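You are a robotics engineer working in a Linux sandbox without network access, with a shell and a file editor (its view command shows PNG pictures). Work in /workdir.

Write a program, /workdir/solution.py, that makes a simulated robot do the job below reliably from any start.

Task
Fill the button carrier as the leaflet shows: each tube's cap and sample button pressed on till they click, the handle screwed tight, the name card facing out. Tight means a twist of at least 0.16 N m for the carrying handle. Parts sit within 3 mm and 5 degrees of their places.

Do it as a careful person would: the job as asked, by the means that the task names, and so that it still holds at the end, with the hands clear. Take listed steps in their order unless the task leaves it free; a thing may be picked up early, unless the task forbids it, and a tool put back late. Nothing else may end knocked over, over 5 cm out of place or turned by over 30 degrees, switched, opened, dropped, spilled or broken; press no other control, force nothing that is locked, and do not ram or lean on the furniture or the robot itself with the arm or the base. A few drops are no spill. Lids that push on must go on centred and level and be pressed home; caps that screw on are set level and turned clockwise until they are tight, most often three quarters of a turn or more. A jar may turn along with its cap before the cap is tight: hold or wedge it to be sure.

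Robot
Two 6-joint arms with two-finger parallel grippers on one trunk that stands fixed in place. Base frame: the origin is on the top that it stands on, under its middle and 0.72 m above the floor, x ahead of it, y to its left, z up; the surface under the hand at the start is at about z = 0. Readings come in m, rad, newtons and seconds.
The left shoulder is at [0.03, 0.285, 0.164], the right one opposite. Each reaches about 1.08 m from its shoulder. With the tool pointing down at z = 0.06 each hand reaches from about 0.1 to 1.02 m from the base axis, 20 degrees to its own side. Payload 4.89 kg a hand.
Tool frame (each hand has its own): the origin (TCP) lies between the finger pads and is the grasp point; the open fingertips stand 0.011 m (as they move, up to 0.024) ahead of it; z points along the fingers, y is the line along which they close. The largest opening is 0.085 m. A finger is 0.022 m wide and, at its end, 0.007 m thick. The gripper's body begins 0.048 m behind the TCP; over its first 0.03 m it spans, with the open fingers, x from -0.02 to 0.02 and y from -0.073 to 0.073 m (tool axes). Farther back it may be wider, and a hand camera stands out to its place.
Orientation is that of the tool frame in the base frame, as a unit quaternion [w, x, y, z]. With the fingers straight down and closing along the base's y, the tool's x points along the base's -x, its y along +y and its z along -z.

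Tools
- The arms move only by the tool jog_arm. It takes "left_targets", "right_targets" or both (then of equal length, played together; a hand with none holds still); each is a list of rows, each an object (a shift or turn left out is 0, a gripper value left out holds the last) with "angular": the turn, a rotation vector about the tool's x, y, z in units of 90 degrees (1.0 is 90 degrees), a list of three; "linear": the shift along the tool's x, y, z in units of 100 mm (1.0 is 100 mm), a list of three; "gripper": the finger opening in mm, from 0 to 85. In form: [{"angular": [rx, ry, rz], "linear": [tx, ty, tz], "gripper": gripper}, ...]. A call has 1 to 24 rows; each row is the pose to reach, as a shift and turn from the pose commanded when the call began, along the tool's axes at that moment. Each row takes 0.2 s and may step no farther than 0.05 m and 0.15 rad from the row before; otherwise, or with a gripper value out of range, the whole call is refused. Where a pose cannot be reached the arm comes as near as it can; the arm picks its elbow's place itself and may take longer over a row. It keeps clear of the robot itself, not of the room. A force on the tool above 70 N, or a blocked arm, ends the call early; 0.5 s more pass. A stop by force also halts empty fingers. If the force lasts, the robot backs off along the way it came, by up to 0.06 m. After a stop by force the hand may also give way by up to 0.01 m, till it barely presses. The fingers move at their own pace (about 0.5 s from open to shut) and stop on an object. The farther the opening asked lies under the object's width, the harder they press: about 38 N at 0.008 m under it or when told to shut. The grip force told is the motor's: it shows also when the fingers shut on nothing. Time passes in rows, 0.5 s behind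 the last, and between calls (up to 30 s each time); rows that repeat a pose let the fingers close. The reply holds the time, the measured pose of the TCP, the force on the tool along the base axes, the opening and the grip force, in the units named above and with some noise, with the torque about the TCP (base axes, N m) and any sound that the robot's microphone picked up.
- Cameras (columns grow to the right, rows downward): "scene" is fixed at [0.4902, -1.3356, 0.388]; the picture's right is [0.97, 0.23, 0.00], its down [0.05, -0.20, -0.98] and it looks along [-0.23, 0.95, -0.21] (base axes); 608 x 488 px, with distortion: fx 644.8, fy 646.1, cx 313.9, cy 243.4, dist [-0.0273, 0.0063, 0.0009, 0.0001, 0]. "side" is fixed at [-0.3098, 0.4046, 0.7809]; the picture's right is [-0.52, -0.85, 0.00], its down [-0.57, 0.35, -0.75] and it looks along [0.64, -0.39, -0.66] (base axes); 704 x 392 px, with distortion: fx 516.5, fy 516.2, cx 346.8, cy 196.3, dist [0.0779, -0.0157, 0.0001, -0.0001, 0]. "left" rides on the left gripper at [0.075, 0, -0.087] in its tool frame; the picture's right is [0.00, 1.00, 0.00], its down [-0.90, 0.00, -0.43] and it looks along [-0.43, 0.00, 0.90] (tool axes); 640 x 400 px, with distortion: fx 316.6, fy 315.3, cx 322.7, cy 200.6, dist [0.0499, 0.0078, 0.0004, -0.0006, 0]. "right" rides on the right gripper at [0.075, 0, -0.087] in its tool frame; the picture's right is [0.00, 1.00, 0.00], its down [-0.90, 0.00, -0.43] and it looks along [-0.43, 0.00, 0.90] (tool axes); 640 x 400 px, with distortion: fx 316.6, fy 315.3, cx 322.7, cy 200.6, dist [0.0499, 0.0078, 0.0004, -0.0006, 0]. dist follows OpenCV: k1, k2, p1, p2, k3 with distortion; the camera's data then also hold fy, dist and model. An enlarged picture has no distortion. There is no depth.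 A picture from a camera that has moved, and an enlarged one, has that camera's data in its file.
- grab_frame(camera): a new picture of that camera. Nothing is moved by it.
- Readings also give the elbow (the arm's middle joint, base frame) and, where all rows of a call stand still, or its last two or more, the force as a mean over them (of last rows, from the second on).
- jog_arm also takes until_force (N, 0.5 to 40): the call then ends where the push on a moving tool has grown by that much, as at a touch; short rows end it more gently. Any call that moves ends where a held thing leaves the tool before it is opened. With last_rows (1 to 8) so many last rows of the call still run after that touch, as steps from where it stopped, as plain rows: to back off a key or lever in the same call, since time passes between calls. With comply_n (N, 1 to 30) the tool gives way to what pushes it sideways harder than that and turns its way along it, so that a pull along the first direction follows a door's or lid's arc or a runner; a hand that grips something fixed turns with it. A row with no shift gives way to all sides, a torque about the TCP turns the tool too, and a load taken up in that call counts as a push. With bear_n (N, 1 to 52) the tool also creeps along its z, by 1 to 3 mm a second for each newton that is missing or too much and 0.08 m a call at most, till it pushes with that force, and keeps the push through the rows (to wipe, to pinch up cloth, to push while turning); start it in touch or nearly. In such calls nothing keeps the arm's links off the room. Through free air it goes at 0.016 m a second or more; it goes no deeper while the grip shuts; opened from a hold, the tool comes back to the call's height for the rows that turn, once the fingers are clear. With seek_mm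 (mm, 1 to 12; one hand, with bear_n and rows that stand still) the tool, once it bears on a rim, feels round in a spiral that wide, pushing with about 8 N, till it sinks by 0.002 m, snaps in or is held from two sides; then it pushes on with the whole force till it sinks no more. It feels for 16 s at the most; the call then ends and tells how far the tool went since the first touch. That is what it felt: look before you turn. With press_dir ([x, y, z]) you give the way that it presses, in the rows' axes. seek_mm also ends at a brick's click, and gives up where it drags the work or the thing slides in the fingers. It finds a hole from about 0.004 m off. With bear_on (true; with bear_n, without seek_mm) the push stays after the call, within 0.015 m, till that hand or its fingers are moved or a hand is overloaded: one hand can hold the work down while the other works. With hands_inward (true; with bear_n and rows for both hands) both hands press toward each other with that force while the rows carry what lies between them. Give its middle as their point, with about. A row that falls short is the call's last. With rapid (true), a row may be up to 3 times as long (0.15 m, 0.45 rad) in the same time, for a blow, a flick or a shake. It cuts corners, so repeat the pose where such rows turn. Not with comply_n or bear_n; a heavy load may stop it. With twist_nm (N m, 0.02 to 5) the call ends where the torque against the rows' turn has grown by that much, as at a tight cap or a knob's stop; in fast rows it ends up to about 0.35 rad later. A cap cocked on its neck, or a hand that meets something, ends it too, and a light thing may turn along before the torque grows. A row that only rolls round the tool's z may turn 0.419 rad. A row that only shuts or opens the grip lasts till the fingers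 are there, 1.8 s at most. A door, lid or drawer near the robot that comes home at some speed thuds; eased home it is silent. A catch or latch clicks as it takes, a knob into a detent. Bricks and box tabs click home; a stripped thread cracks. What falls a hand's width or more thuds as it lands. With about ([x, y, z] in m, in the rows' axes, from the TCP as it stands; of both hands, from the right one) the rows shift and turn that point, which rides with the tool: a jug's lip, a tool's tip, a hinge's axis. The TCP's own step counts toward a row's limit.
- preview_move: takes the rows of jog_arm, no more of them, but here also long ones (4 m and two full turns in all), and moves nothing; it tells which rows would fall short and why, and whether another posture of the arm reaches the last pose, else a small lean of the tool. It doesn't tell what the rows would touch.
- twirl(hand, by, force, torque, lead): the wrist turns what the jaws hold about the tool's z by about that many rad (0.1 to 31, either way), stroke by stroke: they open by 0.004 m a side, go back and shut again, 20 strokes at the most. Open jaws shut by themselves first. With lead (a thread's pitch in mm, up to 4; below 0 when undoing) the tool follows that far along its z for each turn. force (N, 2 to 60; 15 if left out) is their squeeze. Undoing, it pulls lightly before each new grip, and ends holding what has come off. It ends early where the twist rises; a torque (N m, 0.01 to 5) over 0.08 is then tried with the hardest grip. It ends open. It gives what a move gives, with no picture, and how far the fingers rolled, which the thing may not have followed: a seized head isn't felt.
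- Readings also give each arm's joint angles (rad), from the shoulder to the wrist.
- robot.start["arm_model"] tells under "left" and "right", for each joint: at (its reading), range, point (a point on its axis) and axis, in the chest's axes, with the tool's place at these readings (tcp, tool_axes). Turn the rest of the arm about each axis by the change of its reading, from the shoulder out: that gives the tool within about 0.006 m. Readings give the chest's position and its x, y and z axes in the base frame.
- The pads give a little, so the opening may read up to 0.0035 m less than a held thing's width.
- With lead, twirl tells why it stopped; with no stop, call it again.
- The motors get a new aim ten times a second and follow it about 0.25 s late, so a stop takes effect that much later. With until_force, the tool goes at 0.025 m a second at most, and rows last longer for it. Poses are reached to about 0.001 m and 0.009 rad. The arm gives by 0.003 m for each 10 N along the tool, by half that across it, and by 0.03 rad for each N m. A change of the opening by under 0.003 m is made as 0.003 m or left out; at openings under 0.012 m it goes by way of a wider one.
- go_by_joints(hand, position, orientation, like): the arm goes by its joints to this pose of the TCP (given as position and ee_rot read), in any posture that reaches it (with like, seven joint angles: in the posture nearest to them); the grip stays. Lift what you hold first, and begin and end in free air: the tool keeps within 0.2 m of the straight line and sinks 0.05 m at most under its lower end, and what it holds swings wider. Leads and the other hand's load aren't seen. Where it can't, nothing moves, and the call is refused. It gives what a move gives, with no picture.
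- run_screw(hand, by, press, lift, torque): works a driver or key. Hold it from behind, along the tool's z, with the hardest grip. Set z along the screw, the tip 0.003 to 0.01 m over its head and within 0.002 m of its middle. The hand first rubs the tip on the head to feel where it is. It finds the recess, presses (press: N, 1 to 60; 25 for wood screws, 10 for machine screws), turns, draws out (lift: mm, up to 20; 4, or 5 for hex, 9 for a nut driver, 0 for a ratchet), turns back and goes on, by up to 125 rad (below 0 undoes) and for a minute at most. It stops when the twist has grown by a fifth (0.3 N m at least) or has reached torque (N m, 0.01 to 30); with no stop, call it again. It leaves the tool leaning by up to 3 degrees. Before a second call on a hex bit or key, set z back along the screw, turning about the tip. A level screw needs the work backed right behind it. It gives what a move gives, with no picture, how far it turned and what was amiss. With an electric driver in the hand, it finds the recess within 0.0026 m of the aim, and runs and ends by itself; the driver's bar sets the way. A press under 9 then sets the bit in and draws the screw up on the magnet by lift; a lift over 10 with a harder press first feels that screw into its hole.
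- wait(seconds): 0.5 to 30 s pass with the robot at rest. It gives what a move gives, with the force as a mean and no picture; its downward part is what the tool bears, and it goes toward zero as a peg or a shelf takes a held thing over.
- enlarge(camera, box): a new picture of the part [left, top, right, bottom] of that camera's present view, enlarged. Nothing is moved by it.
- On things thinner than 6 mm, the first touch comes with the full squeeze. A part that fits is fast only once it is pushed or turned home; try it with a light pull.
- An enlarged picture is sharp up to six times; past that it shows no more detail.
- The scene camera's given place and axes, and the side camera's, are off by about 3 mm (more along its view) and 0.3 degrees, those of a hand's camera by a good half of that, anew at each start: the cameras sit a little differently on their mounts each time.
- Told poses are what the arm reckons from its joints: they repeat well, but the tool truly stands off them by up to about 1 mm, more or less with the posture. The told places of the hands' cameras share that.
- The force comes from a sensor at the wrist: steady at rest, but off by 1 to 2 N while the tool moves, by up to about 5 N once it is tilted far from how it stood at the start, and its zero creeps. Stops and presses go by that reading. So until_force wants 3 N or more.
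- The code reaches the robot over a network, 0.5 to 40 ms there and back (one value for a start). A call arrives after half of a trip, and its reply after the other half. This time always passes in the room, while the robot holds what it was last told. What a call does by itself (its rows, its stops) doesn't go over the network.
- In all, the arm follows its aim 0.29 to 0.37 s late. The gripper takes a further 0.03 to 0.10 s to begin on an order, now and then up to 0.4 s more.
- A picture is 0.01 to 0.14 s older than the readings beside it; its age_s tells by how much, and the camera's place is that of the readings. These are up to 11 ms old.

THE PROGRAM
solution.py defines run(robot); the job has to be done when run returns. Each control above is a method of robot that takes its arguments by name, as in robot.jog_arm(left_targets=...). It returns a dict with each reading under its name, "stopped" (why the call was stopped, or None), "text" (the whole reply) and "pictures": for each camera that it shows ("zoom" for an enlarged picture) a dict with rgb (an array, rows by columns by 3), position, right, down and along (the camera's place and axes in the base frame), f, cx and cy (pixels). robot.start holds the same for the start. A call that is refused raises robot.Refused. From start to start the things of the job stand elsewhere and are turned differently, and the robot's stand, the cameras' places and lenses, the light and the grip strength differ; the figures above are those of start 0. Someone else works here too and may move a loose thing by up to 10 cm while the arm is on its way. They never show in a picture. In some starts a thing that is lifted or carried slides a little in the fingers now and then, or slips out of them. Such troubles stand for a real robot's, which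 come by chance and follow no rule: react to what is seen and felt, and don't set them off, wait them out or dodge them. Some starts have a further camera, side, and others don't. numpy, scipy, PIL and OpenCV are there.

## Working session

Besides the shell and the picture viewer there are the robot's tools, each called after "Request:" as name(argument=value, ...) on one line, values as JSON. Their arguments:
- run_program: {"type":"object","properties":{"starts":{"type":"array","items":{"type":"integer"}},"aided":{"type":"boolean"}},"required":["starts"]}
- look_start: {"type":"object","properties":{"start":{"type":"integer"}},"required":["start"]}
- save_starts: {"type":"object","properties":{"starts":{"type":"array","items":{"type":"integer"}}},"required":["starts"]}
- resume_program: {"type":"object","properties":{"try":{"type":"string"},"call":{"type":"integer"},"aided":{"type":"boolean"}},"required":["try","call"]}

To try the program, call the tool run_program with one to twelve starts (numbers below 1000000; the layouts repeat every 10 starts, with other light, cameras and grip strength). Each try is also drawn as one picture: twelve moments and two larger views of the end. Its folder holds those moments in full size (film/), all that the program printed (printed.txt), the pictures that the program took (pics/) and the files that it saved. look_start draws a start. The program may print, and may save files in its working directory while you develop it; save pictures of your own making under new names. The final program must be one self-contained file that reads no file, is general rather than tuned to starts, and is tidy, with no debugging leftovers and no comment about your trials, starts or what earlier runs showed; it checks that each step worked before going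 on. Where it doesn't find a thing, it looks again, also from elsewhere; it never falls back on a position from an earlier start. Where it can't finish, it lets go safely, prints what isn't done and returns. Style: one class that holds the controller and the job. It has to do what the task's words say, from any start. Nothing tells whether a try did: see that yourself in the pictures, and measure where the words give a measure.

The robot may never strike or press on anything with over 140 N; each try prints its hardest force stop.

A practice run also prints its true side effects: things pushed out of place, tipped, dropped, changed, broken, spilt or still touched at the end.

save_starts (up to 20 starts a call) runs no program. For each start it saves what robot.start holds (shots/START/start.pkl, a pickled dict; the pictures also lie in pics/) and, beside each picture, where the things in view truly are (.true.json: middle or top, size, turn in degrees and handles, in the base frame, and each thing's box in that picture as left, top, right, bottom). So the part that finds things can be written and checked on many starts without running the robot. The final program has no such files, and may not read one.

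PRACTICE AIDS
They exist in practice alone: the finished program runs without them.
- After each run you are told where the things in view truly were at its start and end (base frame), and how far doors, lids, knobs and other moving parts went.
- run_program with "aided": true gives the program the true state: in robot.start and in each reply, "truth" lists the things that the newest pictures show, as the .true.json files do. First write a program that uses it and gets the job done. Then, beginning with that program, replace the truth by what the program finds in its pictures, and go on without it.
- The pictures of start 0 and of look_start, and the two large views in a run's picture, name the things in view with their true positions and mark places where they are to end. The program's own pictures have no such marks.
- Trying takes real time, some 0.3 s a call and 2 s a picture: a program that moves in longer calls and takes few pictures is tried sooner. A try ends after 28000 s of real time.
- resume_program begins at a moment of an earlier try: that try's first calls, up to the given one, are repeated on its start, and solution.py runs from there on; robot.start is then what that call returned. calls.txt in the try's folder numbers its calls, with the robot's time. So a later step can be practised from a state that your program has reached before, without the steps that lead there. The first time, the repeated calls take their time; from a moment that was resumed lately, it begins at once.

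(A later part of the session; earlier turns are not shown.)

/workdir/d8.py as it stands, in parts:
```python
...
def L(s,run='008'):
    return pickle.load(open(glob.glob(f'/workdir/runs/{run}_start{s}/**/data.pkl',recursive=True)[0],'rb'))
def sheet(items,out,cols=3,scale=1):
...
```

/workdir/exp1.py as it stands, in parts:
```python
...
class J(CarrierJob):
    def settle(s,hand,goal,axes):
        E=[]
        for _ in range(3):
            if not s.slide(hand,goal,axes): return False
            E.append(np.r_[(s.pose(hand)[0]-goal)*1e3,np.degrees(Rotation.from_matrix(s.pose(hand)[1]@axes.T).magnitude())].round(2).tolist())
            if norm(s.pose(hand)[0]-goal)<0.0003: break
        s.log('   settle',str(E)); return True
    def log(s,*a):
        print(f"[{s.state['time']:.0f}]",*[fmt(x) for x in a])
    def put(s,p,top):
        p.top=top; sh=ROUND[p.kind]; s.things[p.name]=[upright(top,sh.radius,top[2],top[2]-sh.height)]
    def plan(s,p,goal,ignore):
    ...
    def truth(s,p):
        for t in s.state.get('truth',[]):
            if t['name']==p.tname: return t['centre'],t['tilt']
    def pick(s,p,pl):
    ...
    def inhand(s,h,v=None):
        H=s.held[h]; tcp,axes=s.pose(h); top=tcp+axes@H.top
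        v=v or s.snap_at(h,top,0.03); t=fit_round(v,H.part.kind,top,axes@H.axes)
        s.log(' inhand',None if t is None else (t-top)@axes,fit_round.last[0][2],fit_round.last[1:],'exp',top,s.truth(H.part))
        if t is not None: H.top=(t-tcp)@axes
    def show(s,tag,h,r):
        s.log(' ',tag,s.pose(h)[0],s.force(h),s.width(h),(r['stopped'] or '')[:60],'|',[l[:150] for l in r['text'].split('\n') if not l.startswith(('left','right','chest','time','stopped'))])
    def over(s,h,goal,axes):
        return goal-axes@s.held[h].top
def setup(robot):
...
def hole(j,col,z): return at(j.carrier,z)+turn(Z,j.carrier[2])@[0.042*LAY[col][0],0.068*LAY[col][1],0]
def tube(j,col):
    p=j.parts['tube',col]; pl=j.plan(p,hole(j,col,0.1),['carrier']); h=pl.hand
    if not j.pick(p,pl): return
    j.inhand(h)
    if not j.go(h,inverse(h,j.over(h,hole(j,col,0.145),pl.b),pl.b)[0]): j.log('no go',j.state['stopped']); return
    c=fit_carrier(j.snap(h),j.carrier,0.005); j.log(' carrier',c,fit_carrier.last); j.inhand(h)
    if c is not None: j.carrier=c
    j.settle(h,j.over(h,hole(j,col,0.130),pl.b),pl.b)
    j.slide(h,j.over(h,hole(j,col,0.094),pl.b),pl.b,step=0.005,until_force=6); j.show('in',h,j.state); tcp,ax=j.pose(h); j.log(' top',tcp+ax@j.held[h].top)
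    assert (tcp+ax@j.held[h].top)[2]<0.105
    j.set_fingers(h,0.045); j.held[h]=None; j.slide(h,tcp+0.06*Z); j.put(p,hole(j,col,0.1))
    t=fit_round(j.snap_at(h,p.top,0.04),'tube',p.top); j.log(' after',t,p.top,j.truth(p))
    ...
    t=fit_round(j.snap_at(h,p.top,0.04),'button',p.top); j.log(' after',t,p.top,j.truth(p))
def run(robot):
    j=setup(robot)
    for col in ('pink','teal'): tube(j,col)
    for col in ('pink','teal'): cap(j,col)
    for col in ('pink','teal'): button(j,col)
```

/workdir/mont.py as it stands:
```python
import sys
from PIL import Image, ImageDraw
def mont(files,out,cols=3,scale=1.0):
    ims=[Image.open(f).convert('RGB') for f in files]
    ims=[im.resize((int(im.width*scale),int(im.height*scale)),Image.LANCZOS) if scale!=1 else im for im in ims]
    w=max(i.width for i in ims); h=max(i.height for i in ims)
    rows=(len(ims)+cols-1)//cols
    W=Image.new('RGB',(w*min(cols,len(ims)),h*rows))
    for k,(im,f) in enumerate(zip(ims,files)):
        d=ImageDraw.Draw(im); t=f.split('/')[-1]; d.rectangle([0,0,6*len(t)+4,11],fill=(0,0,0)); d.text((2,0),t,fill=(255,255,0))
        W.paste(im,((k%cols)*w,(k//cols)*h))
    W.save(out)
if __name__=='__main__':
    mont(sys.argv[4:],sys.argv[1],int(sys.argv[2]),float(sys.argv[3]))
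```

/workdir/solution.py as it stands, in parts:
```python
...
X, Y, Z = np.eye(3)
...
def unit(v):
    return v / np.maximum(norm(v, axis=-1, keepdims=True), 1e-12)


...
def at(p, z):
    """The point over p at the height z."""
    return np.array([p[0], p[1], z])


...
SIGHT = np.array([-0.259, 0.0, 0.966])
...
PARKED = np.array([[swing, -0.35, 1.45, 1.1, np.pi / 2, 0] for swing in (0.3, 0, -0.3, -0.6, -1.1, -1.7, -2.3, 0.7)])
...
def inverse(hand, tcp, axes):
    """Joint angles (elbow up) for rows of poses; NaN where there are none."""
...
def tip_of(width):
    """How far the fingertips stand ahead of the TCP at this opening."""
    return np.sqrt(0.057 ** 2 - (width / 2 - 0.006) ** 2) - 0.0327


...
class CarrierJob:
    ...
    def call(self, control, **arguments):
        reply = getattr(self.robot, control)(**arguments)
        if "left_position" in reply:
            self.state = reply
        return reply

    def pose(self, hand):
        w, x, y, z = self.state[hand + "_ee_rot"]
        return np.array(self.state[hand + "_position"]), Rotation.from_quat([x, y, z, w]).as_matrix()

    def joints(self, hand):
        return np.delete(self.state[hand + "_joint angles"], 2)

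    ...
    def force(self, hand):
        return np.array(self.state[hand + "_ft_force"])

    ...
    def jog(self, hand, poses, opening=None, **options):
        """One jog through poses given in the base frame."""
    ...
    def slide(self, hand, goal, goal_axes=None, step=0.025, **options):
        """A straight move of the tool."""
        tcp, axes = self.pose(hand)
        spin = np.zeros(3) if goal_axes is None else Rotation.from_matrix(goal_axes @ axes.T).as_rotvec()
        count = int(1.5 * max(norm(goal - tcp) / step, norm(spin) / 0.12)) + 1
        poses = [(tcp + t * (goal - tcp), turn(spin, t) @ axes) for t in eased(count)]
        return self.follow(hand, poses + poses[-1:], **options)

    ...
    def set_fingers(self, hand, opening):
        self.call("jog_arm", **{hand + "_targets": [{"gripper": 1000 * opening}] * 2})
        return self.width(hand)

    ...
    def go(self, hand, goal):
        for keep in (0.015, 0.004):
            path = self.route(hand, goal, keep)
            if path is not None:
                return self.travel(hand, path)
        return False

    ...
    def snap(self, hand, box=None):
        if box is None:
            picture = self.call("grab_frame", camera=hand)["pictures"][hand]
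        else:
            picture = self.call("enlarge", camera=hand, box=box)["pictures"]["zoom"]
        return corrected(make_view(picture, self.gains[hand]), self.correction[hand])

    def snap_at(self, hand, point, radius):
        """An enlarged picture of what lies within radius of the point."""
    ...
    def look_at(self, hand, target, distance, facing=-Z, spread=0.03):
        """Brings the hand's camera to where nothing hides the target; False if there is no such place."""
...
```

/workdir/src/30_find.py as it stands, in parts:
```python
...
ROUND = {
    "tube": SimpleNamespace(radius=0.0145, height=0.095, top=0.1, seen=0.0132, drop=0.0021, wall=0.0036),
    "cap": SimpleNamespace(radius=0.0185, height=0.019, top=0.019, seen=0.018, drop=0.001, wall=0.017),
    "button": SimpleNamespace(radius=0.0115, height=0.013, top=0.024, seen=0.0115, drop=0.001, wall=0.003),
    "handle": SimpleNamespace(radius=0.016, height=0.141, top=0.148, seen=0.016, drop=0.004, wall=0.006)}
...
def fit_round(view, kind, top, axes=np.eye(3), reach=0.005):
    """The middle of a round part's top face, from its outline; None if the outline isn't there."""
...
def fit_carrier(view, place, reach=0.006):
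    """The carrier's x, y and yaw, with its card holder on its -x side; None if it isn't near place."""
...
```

View /workdir/start0/pics/000_scene.png

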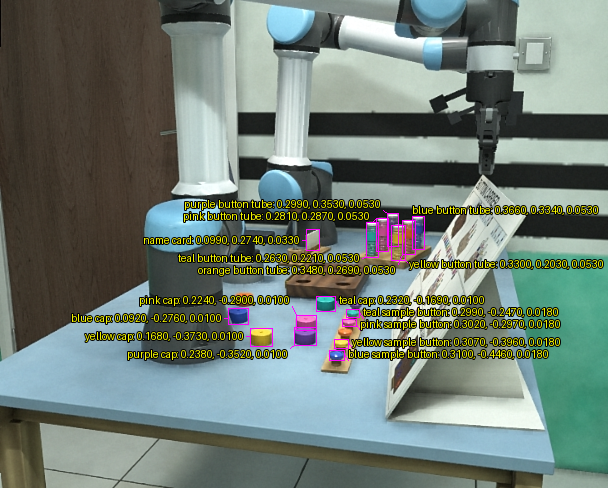

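View /workdir/start0/pics/000_side.png

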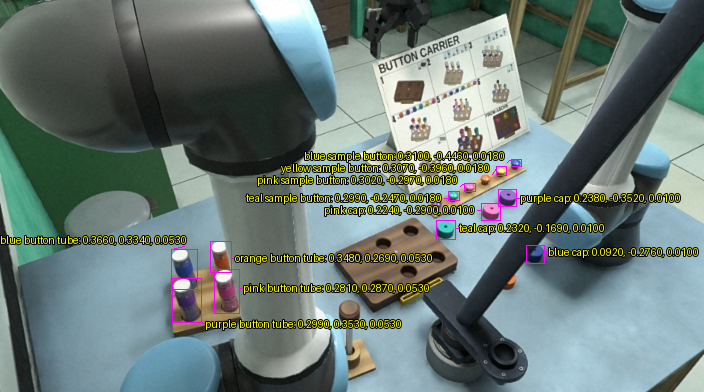

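```bash
cd /workdir; ls runs runs/008_start20 runs/010_start20; python3 -c "
from d8 import *
d=L(20); print(d.keys(), list(d['D'].keys()))
sheet([(f'{s} {k}',L(s)['D'][k]['pic']['rgb']) for s in (20,24) for k in 'ACD'],'v/a.png',3)
"; cat runs/010_start20/printed.txt | cut -c1-200 | tail -60
```

```text
runs:
002_start7
003_start7
004_start4
005_start4
006_start8
007_start0
007_start8
008_start20
008_start21
008_start22
008_start23
008_start24
008_start25
008_start26
008_start27
008_start28
008_start29
009_start20
010_start20

runs/008_start20:
calls.txt
data.pkl
film
film.png
pics
printed.txt
solution.py

runs/010_start20:
calls.txt
film
film.png
pics
printed.txt
solution.py
dict_keys(['D', 'T', 'mount']) ['A', 'C', 'B', 'leaf', 'pink cap', 'blue cap', 'yellow sample button', 'teal sample button', 'calright0', 'calright1', 'calright2', 'calright3', 'card', 'D', 'orange button tube', 'blue button tube', 'knob', 'calleft0', 'calleft1', 'calleft2', 'calleft3']
[135]    settle [[0.58, -0.18, 0.19, 0.53], [0.58, -0.08, 0.19, 0.2], [-0.22, -0.78, -0.01, 0.28]]
[140]    settle [[0.18, -0.08, 0.29, 0.16], [0.18, -0.08, 0.19, 0.47]]
[140]  down True (0.0002 -0.0001 0.0002) (0.0001 0.0002 0.0000) [0.9833 6.766]
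[141]  grip 0.0364 20.6 (0.6 0.1000 0.6)
[144]  lift True None 0.0364 (0.1000 -0.5000 -0.5000)
[146]  tube (0.2525 -0.0938 0.1000) [0.8583 3.998] [[0.252 -0.092 0.056] 0]
[146]  inhand (0.0002 0.0002 0.0000) -5.295e-06 [0.9 7.456] exp (0.2525 -0.0935 0.1903) [[0.252 -0.093 0.181] 1]
[148]    settle [[0.08, 0.28, 0.0, 0.2]]
[150]   touch (0.2523 -0.0937 0.1186) (0.1000 -0.2000 1.5) 0.0364 stopped in row 9 (left hand): the force on the tool changed  | []
[150]  top (0.2523 -0.0934 0.1113)
[151]   bear10 (0.2525 -0.0943 0.1179) (-0.2000 1.5 10.2) 0.0364  | []
[151]  top (0.2525 -0.0940 0.1106)
[153]   bear20 (0.2530 -0.0946 0.1152) (-0.7 1.1 15.9) 0.0364  | [heard: snap]
[153]  top (0.2530 -0.0943 0.1079)
[154]   bear30 (0.2531 -0.0947 0.1040) (-0.2000 0.4000 15.5) 0.0357  | []
[154]  top (0.2531 -0.0944 0.0967)
[156]   bear45 (0.2529 -0.0944 0.0807) (-0.1000 -0.3000 11.9) 0.0371  | []
[156]  top (0.2529 -0.0941 0.0734)
[156]  inhand None -7.624e-05 [0.35 1.923] exp (0.2529 -0.0941 0.0734) [[0.252 -0.093 0.101] 0]
[160]  after (0.2535 -0.0950 0.1060) (0.2525 -0.0938 0.1060) [[0.252 -0.093 0.101] 0]
[160] PICK pink button left tilt 0 yaw [285 300] (0.0261 0.0733)
[166]  seen (0.3024 -0.2959 0.0240) [0.8 2.786] [[0.302 -0.296 0.018] 0]
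[170]    settle [[0.37, 0.22, 0.37, 0.49], [0.37, 0.22, 0.37, 0.16], [-0.43, -0.28, -0.63, 0.16]]
[175]    settle [[-0.53, -0.38, -0.13, 0.16], [0.27, 0.22, 0.07, 0.62], [0.07, 0.12, 0.07, 0.2]]
[175]  down True (0.0001 0.0001 0.0001) (-0.0006 0.0015 0.0000) [0.7833 2.547]
[177]  grip 0.0224 19.7 (0.0000 -0.6 0.7)
[179]  lift True None 0.0224 (0.5000 0.2000 0.1000)
[183]  cap (0.2542 0.0410 0.1060) [1 3.903] [[0.253 0.042 0.102] 0]
[183]  inhand (0.0015 0.0005 0.0000) -0.0005679 [0.75 3.154] exp (0.2522 0.0424 0.1832) [[0.252 0.042 0.177] 0]
[186]    settle [[0.07, 0.15, 0.6, 0.43], [-0.13, 0.15, -0.2, 0.15]]
[187]   touch (0.2549 0.0395 0.1433) (0.0000 0.3000 1.8) 0.0224 stopped in row 5 (left hand): the force on the tool changed  | []
[187]  top (0.2545 0.0409 0.1242)
[188]   bear10 (0.2550 0.0388 0.1431) (-0.1000 1.0 8.5) 0.0224  | []
[188]  top (0.2546 0.0402 0.1240)
[190]   bear20 (0.2556 0.0381 0.1425) (-0.5000 1.1 18.7) 0.0224  | []
[190]  top (0.2553 0.0394 0.1234)
[191]   bear30 (0.2550 0.0384 0.1382) (-0.3000 1.4 23.3) 0.0224  | []
[191]  top (0.2547 0.0397 0.1191)
[191]  inhand (-0.0020 0.0002 0.0000) -2.938e-05 [0.8667 2.802] exp (0.2547 0.0397 0.1191) [[0.255 0.038 0.117] 7]
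[195]  after None (0.2542 0.0410 0.1120) [[0.253 0.042 0.117] 29]
[195] PICK teal button left tilt 0 yaw [285 285] (0.0268 0.0784)
[200]  seen (0.2998 -0.2465 0.0240) [0.9 2.311] [[0.299 -0.246 0.018] 0]
[203]    settle [[0.03, 0.45, 0.17, 0.21], [0.13, 0.55, 0.17, 0.67], [-0.37, -0.95, 0.07, 0.12]]
[209]    settle [[0.33, 0.15, -0.23, 0.12], [-0.67, -0.65, 0.07, 0.12], [0.43, 0.15, -0.33, 0.37]]
[209]  down True (0.0004 0.0001 -0.0003) (-0.0003 0.0014 0.0000) [0.6 2.039]
[214]  grip 0.0224 6.1 (0.0000 -0.2000 0.7)
[217]  lift True None 0.0224 (0.7 0.0000 0.6)
[219]  cap (0.2533 -0.0944 0.1060) [0.95 4.243] [[0.252 -0.093 0.101] 0]
[219]  inhand (0.0017 0.0008 -0.0000) -0.0001034 [0.8333 2.897] exp (0.2524 -0.0935 0.1845) [[0.253 -0.093 0.178] 0]
[223]    settle [[-0.16, 0.53, 0.11, 0.35], [0.24, -0.67, 0.21, 0.43], [-0.36, 0.33, -0.09, 0.33]]
[225]   touch (0.2534 -0.0963 0.1371) (0.0000 -0.3000 0.5000) 0.0224 stopped in row 7 (left hand): the force on the tool changed  | []
[225]  top (0.2534 -0.0945 0.1184)
[226]   bear10 (0.2528 -0.0964 0.1343) (0.3000 1.7 10.9) 0.0224  | []
[226]  top (0.2528 -0.0947 0.1156)
[228]   bear20 (0.2531 -0.0962 0.1342) (-1.3 3.0 18.3) 0.0224  | []
[228]  top (0.2531 -0.0944 0.1155)
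[229]   bear30 (0.2533 -0.0962 0.1342) (-2.5 5.2 30.7) 0.0224  | []
[229]  top (0.2532 -0.0944 0.1155)
[229]  inhand (-0.0035 -0.0001 0.0000) -0.0004707 [0.8333 2.05] exp (0.2532 -0.0944 0.1155) [[0.253 -0.095 0.112] 1]
[233]  after (0.2529 -0.0950 0.1120) (0.2533 -0.0944 0.1120) [[0.252 -0.093 0.112] 0]
```

View /workdir/v/a.png

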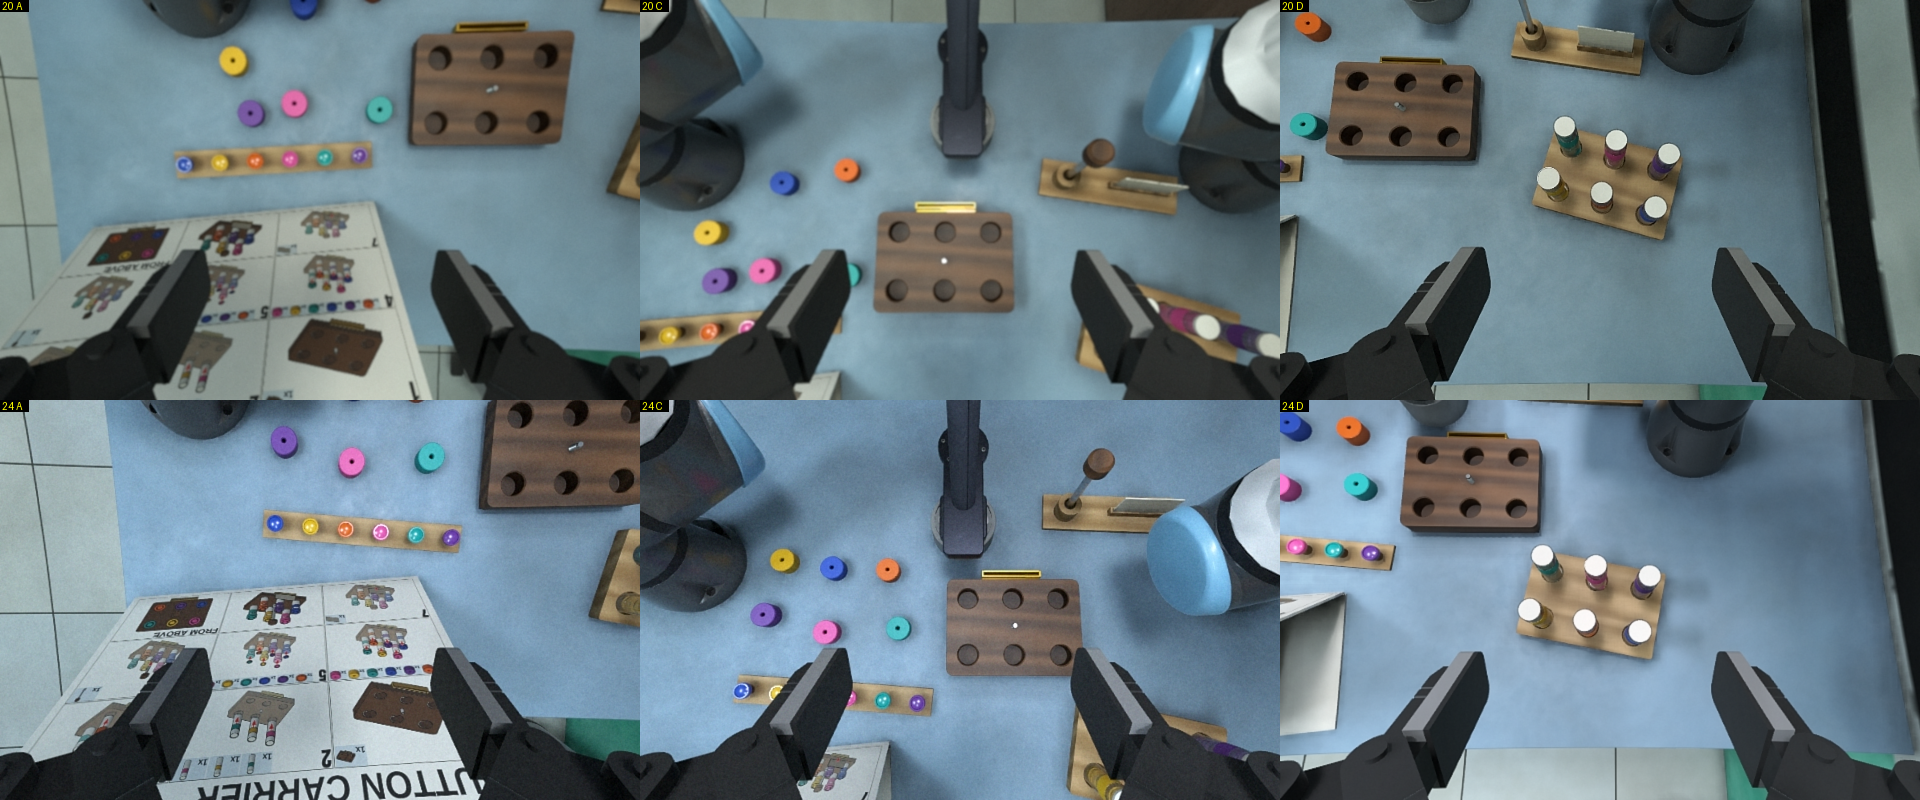

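```bash
cd /workdir; python3 -c "
from d8 import *
sheet([(f'{s} {k}',L(s)['D'][k]['pic']['rgb']) for s in (20,24,27) for k in ('leaf','card','knob') if k in L(s)['D']],'v/a.png',3)
for s in range(20,30):
  d=L(s); t=d['T']['name card']; print(s,t['centre'],t['yaw'],[ (k,np.round(d['D'][k]['pic']['position'],2).tolist()) for k in ('leaf','card') if k in d['D']])
"; ls v | head -100
```

```text
20 [0.099, 0.274, 0.033] -98.0 [('leaf', [0.3, -0.49, 0.34]), ('card', [0.18, 0.23, 0.28])]
21 [0.04, 0.277, 0.033] -75.0 [('leaf', [0.28, -0.5, 0.34]), ('card', [0.19, 0.19, 0.23])]
22 [0.044, 0.242, 0.033] -97.0 [('leaf', [0.28, -0.42, 0.32]), ('card', [0.19, 0.16, 0.23])]
23 [0.168, 0.355, 0.033] -97.0 [('leaf', [0.26, -0.52, 0.32]), ('card', [0.17, 0.35, 0.29])]
24 [-0.025, 0.281, 0.033] -93.0 [('leaf', [0.19, -0.36, 0.32])]
25 [0.096, 0.234, 0.033] -128.0 [('leaf', [0.24, -0.54, 0.32]), ('card', [0.16, 0.17, 0.28])]
26 [0.049, 0.228, 0.033] -92.0 [('leaf', [0.27, -0.51, 0.32]), ('card', [0.13, 0.18, 0.28])]
27 [0.222, 0.389, 0.033] -97.0 [('leaf', [0.28, -0.46, 0.34]), ('card', [0.22, 0.39, 0.29])]
28 [-0.051, 0.285, 0.033] -63.0 [('leaf', [0.24, -0.41, 0.34])]
29 [-0.011, 0.275, 0.033] -54.0 [('leaf', [0.26, -0.51, 0.32])]
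a.png
b.png
c.png
m.png
o0.png
o1.png
o14.png
o18.png
o2.png
o3.png
o4.png
o5.png
o8.png
p14.png
p2.png
p4.png
p6.png
scene0.png
scene1.png
side0.png
side1.png
```

View /workdir/v/a.png

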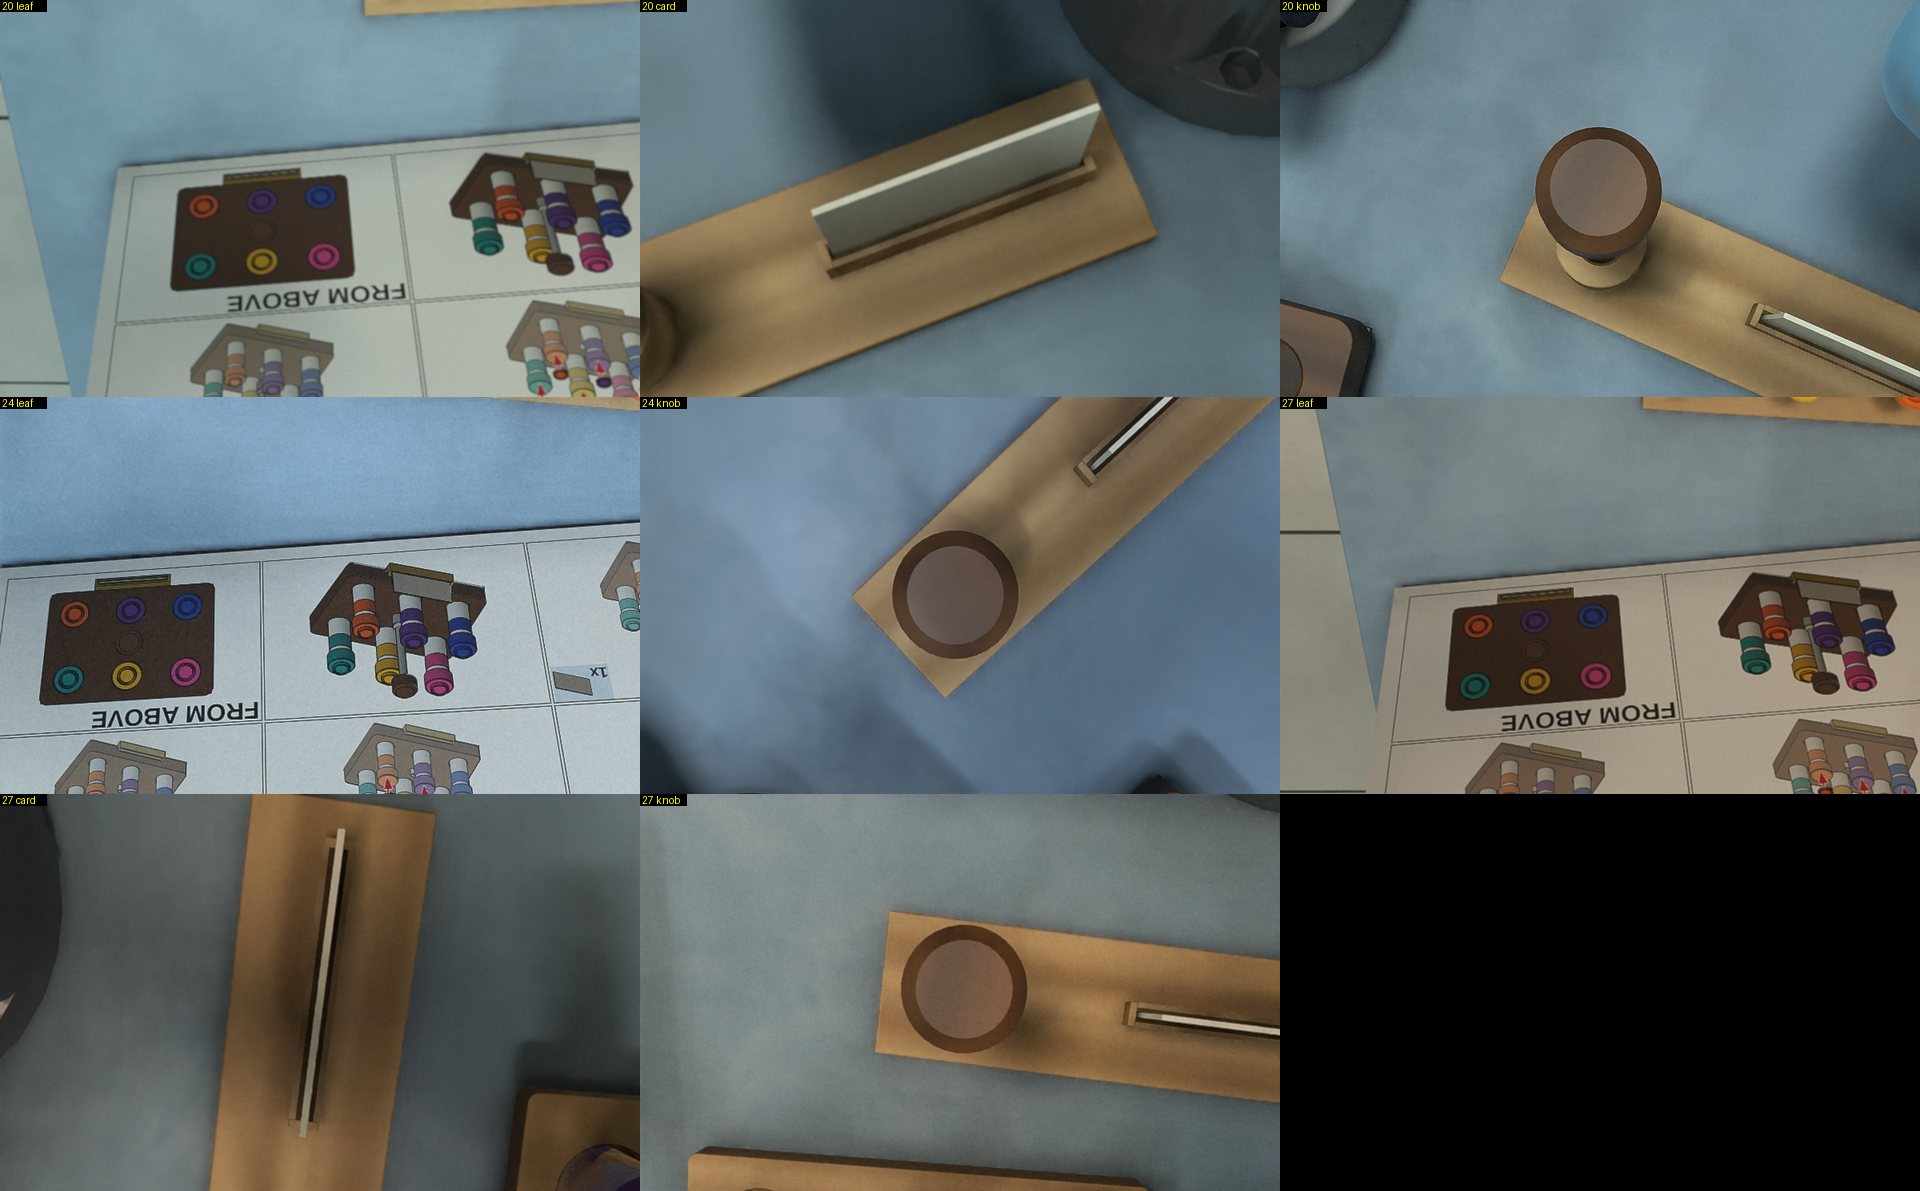

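```bash
cd /workdir; sed -i 's/seen=0.0115, drop=0.001, wall=0.003/seen=0.0115, drop=0.0016, wall=0.004/' src/30_find.py
python3 - <<'E'
s=open('exp1.py').read()
s=s[:s.index('def run(robot):')]
s=s.replace("j.put(p,hole(j,col,0.1))","j.put(p,hole(j,col,0.103))").replace("pl=j.plan(p,hole(j,col,0.1),['carrier'])","pl=j.plan(p,hole(j,col,0.103),['carrier'])")
s=s.replace("""        for _ in range(3):
            if not s.slide(hand,goal,axes): return False""","""        for _ in range(1):
            if not s.slide(hand,goal,axes): return False""").replace("s.log('   settle',str(E)); return True","return True")
s+='''
def press(j,h,p,ax,lo):
    top=p.top; j.set_fingers(h,0.0); tip=tip_of(0.0)
    j.settle(h,top+(tip+0.008)*Z,ax); j.slide(h,top+(tip-0.01)*Z,ax,step=0.003,until_force=5); j.show('ptouch',h,j.state); j.log('  tipz',j.pose(h)[0][2]-tip)
    for F in (15,25,35,45,52):
        r=j.jog(h,[j.pose(h)]*4,bear_n=F); j.show(f'press{F}',h,r); j.log('  tipz',j.pose(h)[0][2]-tip,[k for k in r if not k.startswith(('left','right','chest'))])
        if 'heard' in r['text']: break
    j.slide(h,top+(tip+0.008)*Z,ax); j.slide(h,top+(tip-0.012)*Z,ax,step=0.003,until_force=5); j.log('  again',j.pose(h)[0][2]-tip,j.force(h))
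    j.slide(h,top+(tip+0.05)*Z,ax)
def seat(j,kind,col):
    p=j.parts[kind,col]; t=j.parts['tube' if kind=='cap' else 'cap',col]; z={'cap':0.1105,'button':0.116}[kind]
    pl=j.plan(p,at(t.top,z),[t.name,col+' tube']); h=pl.hand
    if not j.pick(p,pl): return
    if not j.go(h,inverse(h,j.over(h,at(t.top,0.18),pl.b),pl.b)[0]): j.log('no go',j.state['stopped']); return
    v=j.snap_at(h,t.top,0.04); g=fit_round(v,t.kind,t.top); j.log(' target',g,fit_round.last[1:],j.truth(t)); j.inhand(h)
    g=t.top if g is None else g
    j.settle(h,j.over(h,at(g,0.13),pl.b),pl.b)
    j.slide(h,j.over(h,at(g,0.105),pl.b),pl.b,step=0.003,until_force=5); j.show('touch',h,j.state); tcp,ax=j.pose(h); j.log(' top',tcp+ax@j.held[h].top)
    if kind=='cap':
        r=j.jog(h,[j.pose(h)]*3,bear_n=8,press_dir=(-Z@ax).tolist()); j.show('bear',h,r); tcp,ax=j.pose(h); j.log(' top',tcp+ax@j.held[h].top)
    top=tcp+ax@j.held[h].top
    j.set_fingers(h,2*ROUND[kind].radius+0.012); j.held[h]=None; j.slide(h,tcp+0.045*Z); j.put(p,top)
    t=fit_round(j.snap_at(h,p.top,0.04),kind,p.top); j.log(' released',t,p.top,j.truth(p))
    press(j,h,p,pl.b,z); j.put(p,at(g,z)); j.set_fingers(h,0.05)
    t=fit_round(j.snap_at(h,p.top,0.04),kind,p.top); j.log(' after',t,p.top,j.truth(p))
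def handle(j):
    p=j.parts['handle',None]; pl=j.plan(p,at(j.carrier,0.171),['carrier']); h=pl.hand
    if not j.pick(p,pl): return
    j.inhand(h); j.snap(h)
    if not j.go(h,inverse(h,j.over(h,at(j.carrier,0.21),pl.b),pl.b)[0]): j.log('no go',j.state['stopped']); return
    c=fit_carrier(j.snap(h),j.carrier,0.005); j.log(' carrier',c,fit_carrier.last); j.inhand(h); j.snap_at(h,at(j.carrier,0.05),0.04)
    j.call('enlarge',camera='scene',box=[270,200,390,300])
    if c is not None: j.carrier=c
    j.settle(h,j.over(h,at(j.carrier,0.19),pl.b),pl.b); j.snap_at(h,at(j.carrier,0.05),0.04)
    j.slide(h,j.over(h,at(j.carrier,0.165),pl.b),pl.b,step=0.003,until_force=5); j.show('touch',h,j.state); tcp,ax=j.pose(h); j.log(' top',tcp+ax@j.held[h].top,j.joints(h))
    j.snap_at(h,at(j.carrier,0.05),0.04)
    for k in range(4):
        r=j.call('twirl',hand=h,by=12,force=20,torque=0.25,lead=1.25); j.show('twirl',h,r); print(r['text'][:900] if k==0 else '',r[h+'_torque'],j.joints(h))
        j.snap_at(h,at(j.carrier,0.05),0.04)
        if r['stopped']: break
    j.held[h]=None; j.set_fingers(h,0.05); j.slide(h,j.pose(h)[0]+0.06*Z); j.put(p,at(j.carrier,0.171))
    c=fit_carrier(j.snap(h),j.carrier,0.005); j.log(' carrier',c,fit_carrier.last)
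def looks(j):
    c=j.T['name card']; a=np.radians(c['yaw']); n=np.array([np.sin(a),-np.cos(a),0]); ctr=np.array(c['centre'])
    j.set_fingers('left',0.085)
    for f in (unit(-Z-0.6*n),unit(-Z+0.6*n),-Z):
        if j.look_at('left',ctr,0.24,f,0.02): j.snap_at('left',ctr,0.06); j.log('card view',f,j.pose('left')[1]@SIGHT)
    hd=at(j.carrier,0.02)-0.083*X
    for f in (-Z,unit(-Z+0.4*Y),unit(-Z-0.4*X)):
        if j.look_at('left',hd,0.22,f,0.02): j.snap_at('left',hd,0.04); j.snap_at('left',hd+0.04*Y,0.01); j.snap_at('left',hd-0.04*Y,0.01); j.snap_at('left',at(j.carrier,0.035),0.01); j.log('holder view',f,j.pose('left')[1]@SIGHT)
def run(robot):
    j=setup(robot); j.log(j.carrier)
    j.go('right',PARKED[4])
    looks(j)
    for col in ('pink','orange'): tube(j,col)
    for col in ('pink','orange'): seat(j,'cap',col)
    for col in ('pink','orange'): seat(j,'button',col)
    handle(j)
'''
open('exp2.py','w').write(s)
E
cat src/*.py exp2.py > solution.py; python3 -c "import solution"
```

```text
(no output)
```

Request:
run_program(starts=[20], aided=true)

```text
start 20: the program crashed; ended at 94 s after 71 calls; force stops 0; side effects: tubes orange is still touched; picture: runs/011_start20/film.png
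truly, at the start (base frame, m): pink button tube middle [0.281, 0.287, 0.053], turned -105.0 degrees; yellow button tube middle [0.33, 0.203, 0.053], turned -105.0 degrees; teal button tube middle [0.263, 0.221, 0.053], turned -105.0 degrees; blue button tube middle [0.366, 0.334, 0.053], turned -105.0 degrees; purple button tube middle [0.299, 0.353, 0.053], turned -105.0 degrees; orange button tube middle [0.348, 0.269, 0.053], turned -105.0 degrees; name card middle [0.099, 0.274, 0.033], turned -98.0 degrees; pink cap middle [0.224, -0.29, 0.01], turned 165.0 degrees; pink sample button middle [0.302, -0.296, 0.018], turned -177.0 degrees; yellow cap middle [0.168, -0.373, 0.01], turned -160.0 degrees; yellow sample button middle [0.308, -0.396, 0.018], turned -177.0 degrees; teal cap middle [0.232, -0.169, 0.01], turned -173.0 degrees; teal sample button middle [0.299, -0.247, 0.018], turned -177.0 degrees; blue cap middle [0.092, -0.276, 0.01], turned 170.0 degrees; blue sample button middle [0.31, -0.446, 0.018], turned -177.0 degrees; purple cap middle [0.238, -0.352, 0.01], turned -180.0 degrees
truly, at the end (base frame, m): pink button tube middle [0.251, 0.043, 0.056], turned -150.0 degrees; yellow button tube middle [0.33, 0.203, 0.053], turned -105.0 degrees; teal button tube middle [0.263, 0.221, 0.053], turned -105.0 degrees; blue button tube middle [0.366, 0.334, 0.053], turned -105.0 degrees; purple button tube middle [0.299, 0.353, 0.053], turned -105.0 degrees; orange button tube middle [0.166, -0.094, 0.076], turned -165.0 degrees; name card middle [0.099, 0.274, 0.033], turned -98.0 degrees; pink cap middle [0.224, -0.29, 0.01], turned 165.0 degrees; pink sample button middle [0.302, -0.296, 0.018], turned -177.0 degrees; yellow cap middle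 [0.168, -0.373, 0.01], turned -160.0 degrees; yellow sample button middle [0.308, -0.396, 0.018], turned -177.0 degrees; teal cap middle [0.232, -0.169, 0.01], turned -173.0 degrees; teal sample button middle [0.299, -0.247, 0.018], turned -177.0 degrees; blue cap middle [0.092, -0.276, 0.01], turned 170.0 degrees; blue sample button middle [0.31, -0.446, 0.018], turned -177.0 degrees; purple cap middle [0.238, -0.352, 0.01], turned -180.0 degrees
 0.0008)
[16] (0.2067 -0.0264 -0.0045)
[24] card view (0.5095 -0.0716 -0.9) (-0.0007 0.0046 -1.0)
[27] card view (-0.5095 0.0716 -0.9) (-0.4804 0.1311 -0.9)
[29] card view (-0.0000 -0.0000 -1.0) (-0.0011 -0.0056 -1.0)
[36] holder view (-0.0000 -0.0000 -1.0) (-0.0009 -0.0048 -1.0)
[39] holder view (0.0000 0.3714 -0.9) (-0.0004 0.3426 -0.9)
[45] holder view (-0.3714 -0.0000 -0.9) (-0.3423 0.0002 -0.9)
[45] PICK pink tube left tilt 0 yaw [30 345] (0.0237 0.0831)
[50]  seen (0.2808 0.2875 0.1000) [0.875 4.329] [[0.281 0.287 0.053] 0]
[55]  down True (0.0003 -0.0002 -0.0001) (0.0000 0.0000 0.0000) [0.8083 3.412]
[57]  grip 0.0287 19.2 (0.3000 -0.1000 0.5000)
[59]  lift True None 0.0287 (0.4000 -0.5000 -0.6)
[59]  inhand (0.0000 0.0003 0.0000) -5.877e-05 [0.8917 3.103] exp (0.2801 0.2873 0.1499) [[0.28 0.287 0.102] 0]
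[64]  carrier (0.2089 -0.0243 -0.0098) [0.5322 2.833]
[64]  inhand (0.0002 -0.0002 -0.0000) -0.0001299 [0.825 2.739] exp (0.2494 0.0413 0.1461) [[0.249 0.041 0.099] 0]
[67]   in (0.2519 0.0425 0.0945) (0.8 0.1000 1.7) 0.0287 stopped in row 10 (left hand): the force on the tool changed | []
[67]  top (0.2517 0.0430 0.1028)
[70]  after (0.2520 0.0426 0.1030) (0.2515 0.0433 0.1030) [[0.251 0.043 0.056] 0]
[70] PICK orange tube left tilt 0 yaw [30 330] (0.0229 0.0621)
[78]  seen (0.3484 0.2693 0.1000) [0.8833 5.185] [[0.348 0.269 0.053] 0]
[82]  down True (0.0004 -0.0001 -0.0003) (0.0001 -0.0002 0.0000) [0.925 4.144]
[84]  grip 0.0287 19.2 (0.5000 0.2000 0.4000)
[86]  lift True None 0.0287 (0.2000 -0.2000 -0.6)
[86]  inhand (0.0000 0.0002 0.0000) -7.004e-05 [0.8833 3.504] exp (0.3480 0.2691 0.1502) [[0.348 0.269 0.103] 0]
[91]  carrier (0.2094 -0.0252 -0.0074) [0.3655 2.414]
[91]  inhand (0.0000 0.0000 0.0000) -1.504e-17 [0.825 2.95] exp (0.1669 -0.0914 0.1461) [[0.166 -0.092 0.099] 0]
[94]   in (0.1670 -0.0939 0.1146) (1.2 0.7 0.6) 0.0287 stopped in row 6 (left hand): the force on the tool changed  | []
[94]  top (0.1670 -0.0933 0.1232)
Traceback (most recent call last):
  File "solution.py", line 949, in run
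    for col in ('pink','orange'): tube(j,col)
                                  ~~~~^^^^^^^
  File "solution.py", line 862, in tube
    assert (tcp+ax@j.held[h].top)[2]<0.105
           ^^^^^^^^^^^^^^^^^^^^^^^^^^^^^^^
AssertionError
```

```bash
cd /workdir; ls runs/011_start20/pics/*.png | wc -l; ls runs/011_start20/pics/ | grep png | tr '\n' ' '; tail -5 runs/011_start20/calls.txt | cut -c1-200; python3 mont.py v/a.png 3 1 $(ls runs/011_start20/pics/*zoom*.png | head -12)
```

```text
37
000_left.png 000_right.png 000_scene.png 000_side.png 003_right.png 004_right.png 007_right.png 009_right.png 012_left.png 013_left.png 015_left.png 020_zoom.png 023_zoom.png 025_zoom.png 029_zoom.png 030_zoom.png 031_zoom.png 032_zoom.png 034_zoom.png 035_zoom.png 036_zoom.png 037_zoom.png 041_zoom.png 042_zoom.png 043_zoom.png 044_zoom.png 048_zoom.png 052_zoom.png 056_zoom.png 059_left.png 060_zoom.png 066_zoom.png 070_zoom.png 075_zoom.png 079_zoom.png 082_left.png 083_zoom.png 67 91.1 s jog_arm
68 91.2 s grab_frame
69 91.3 s enlarge
70 92.4 s jog_arm
71 94.1 s jog_arm
```

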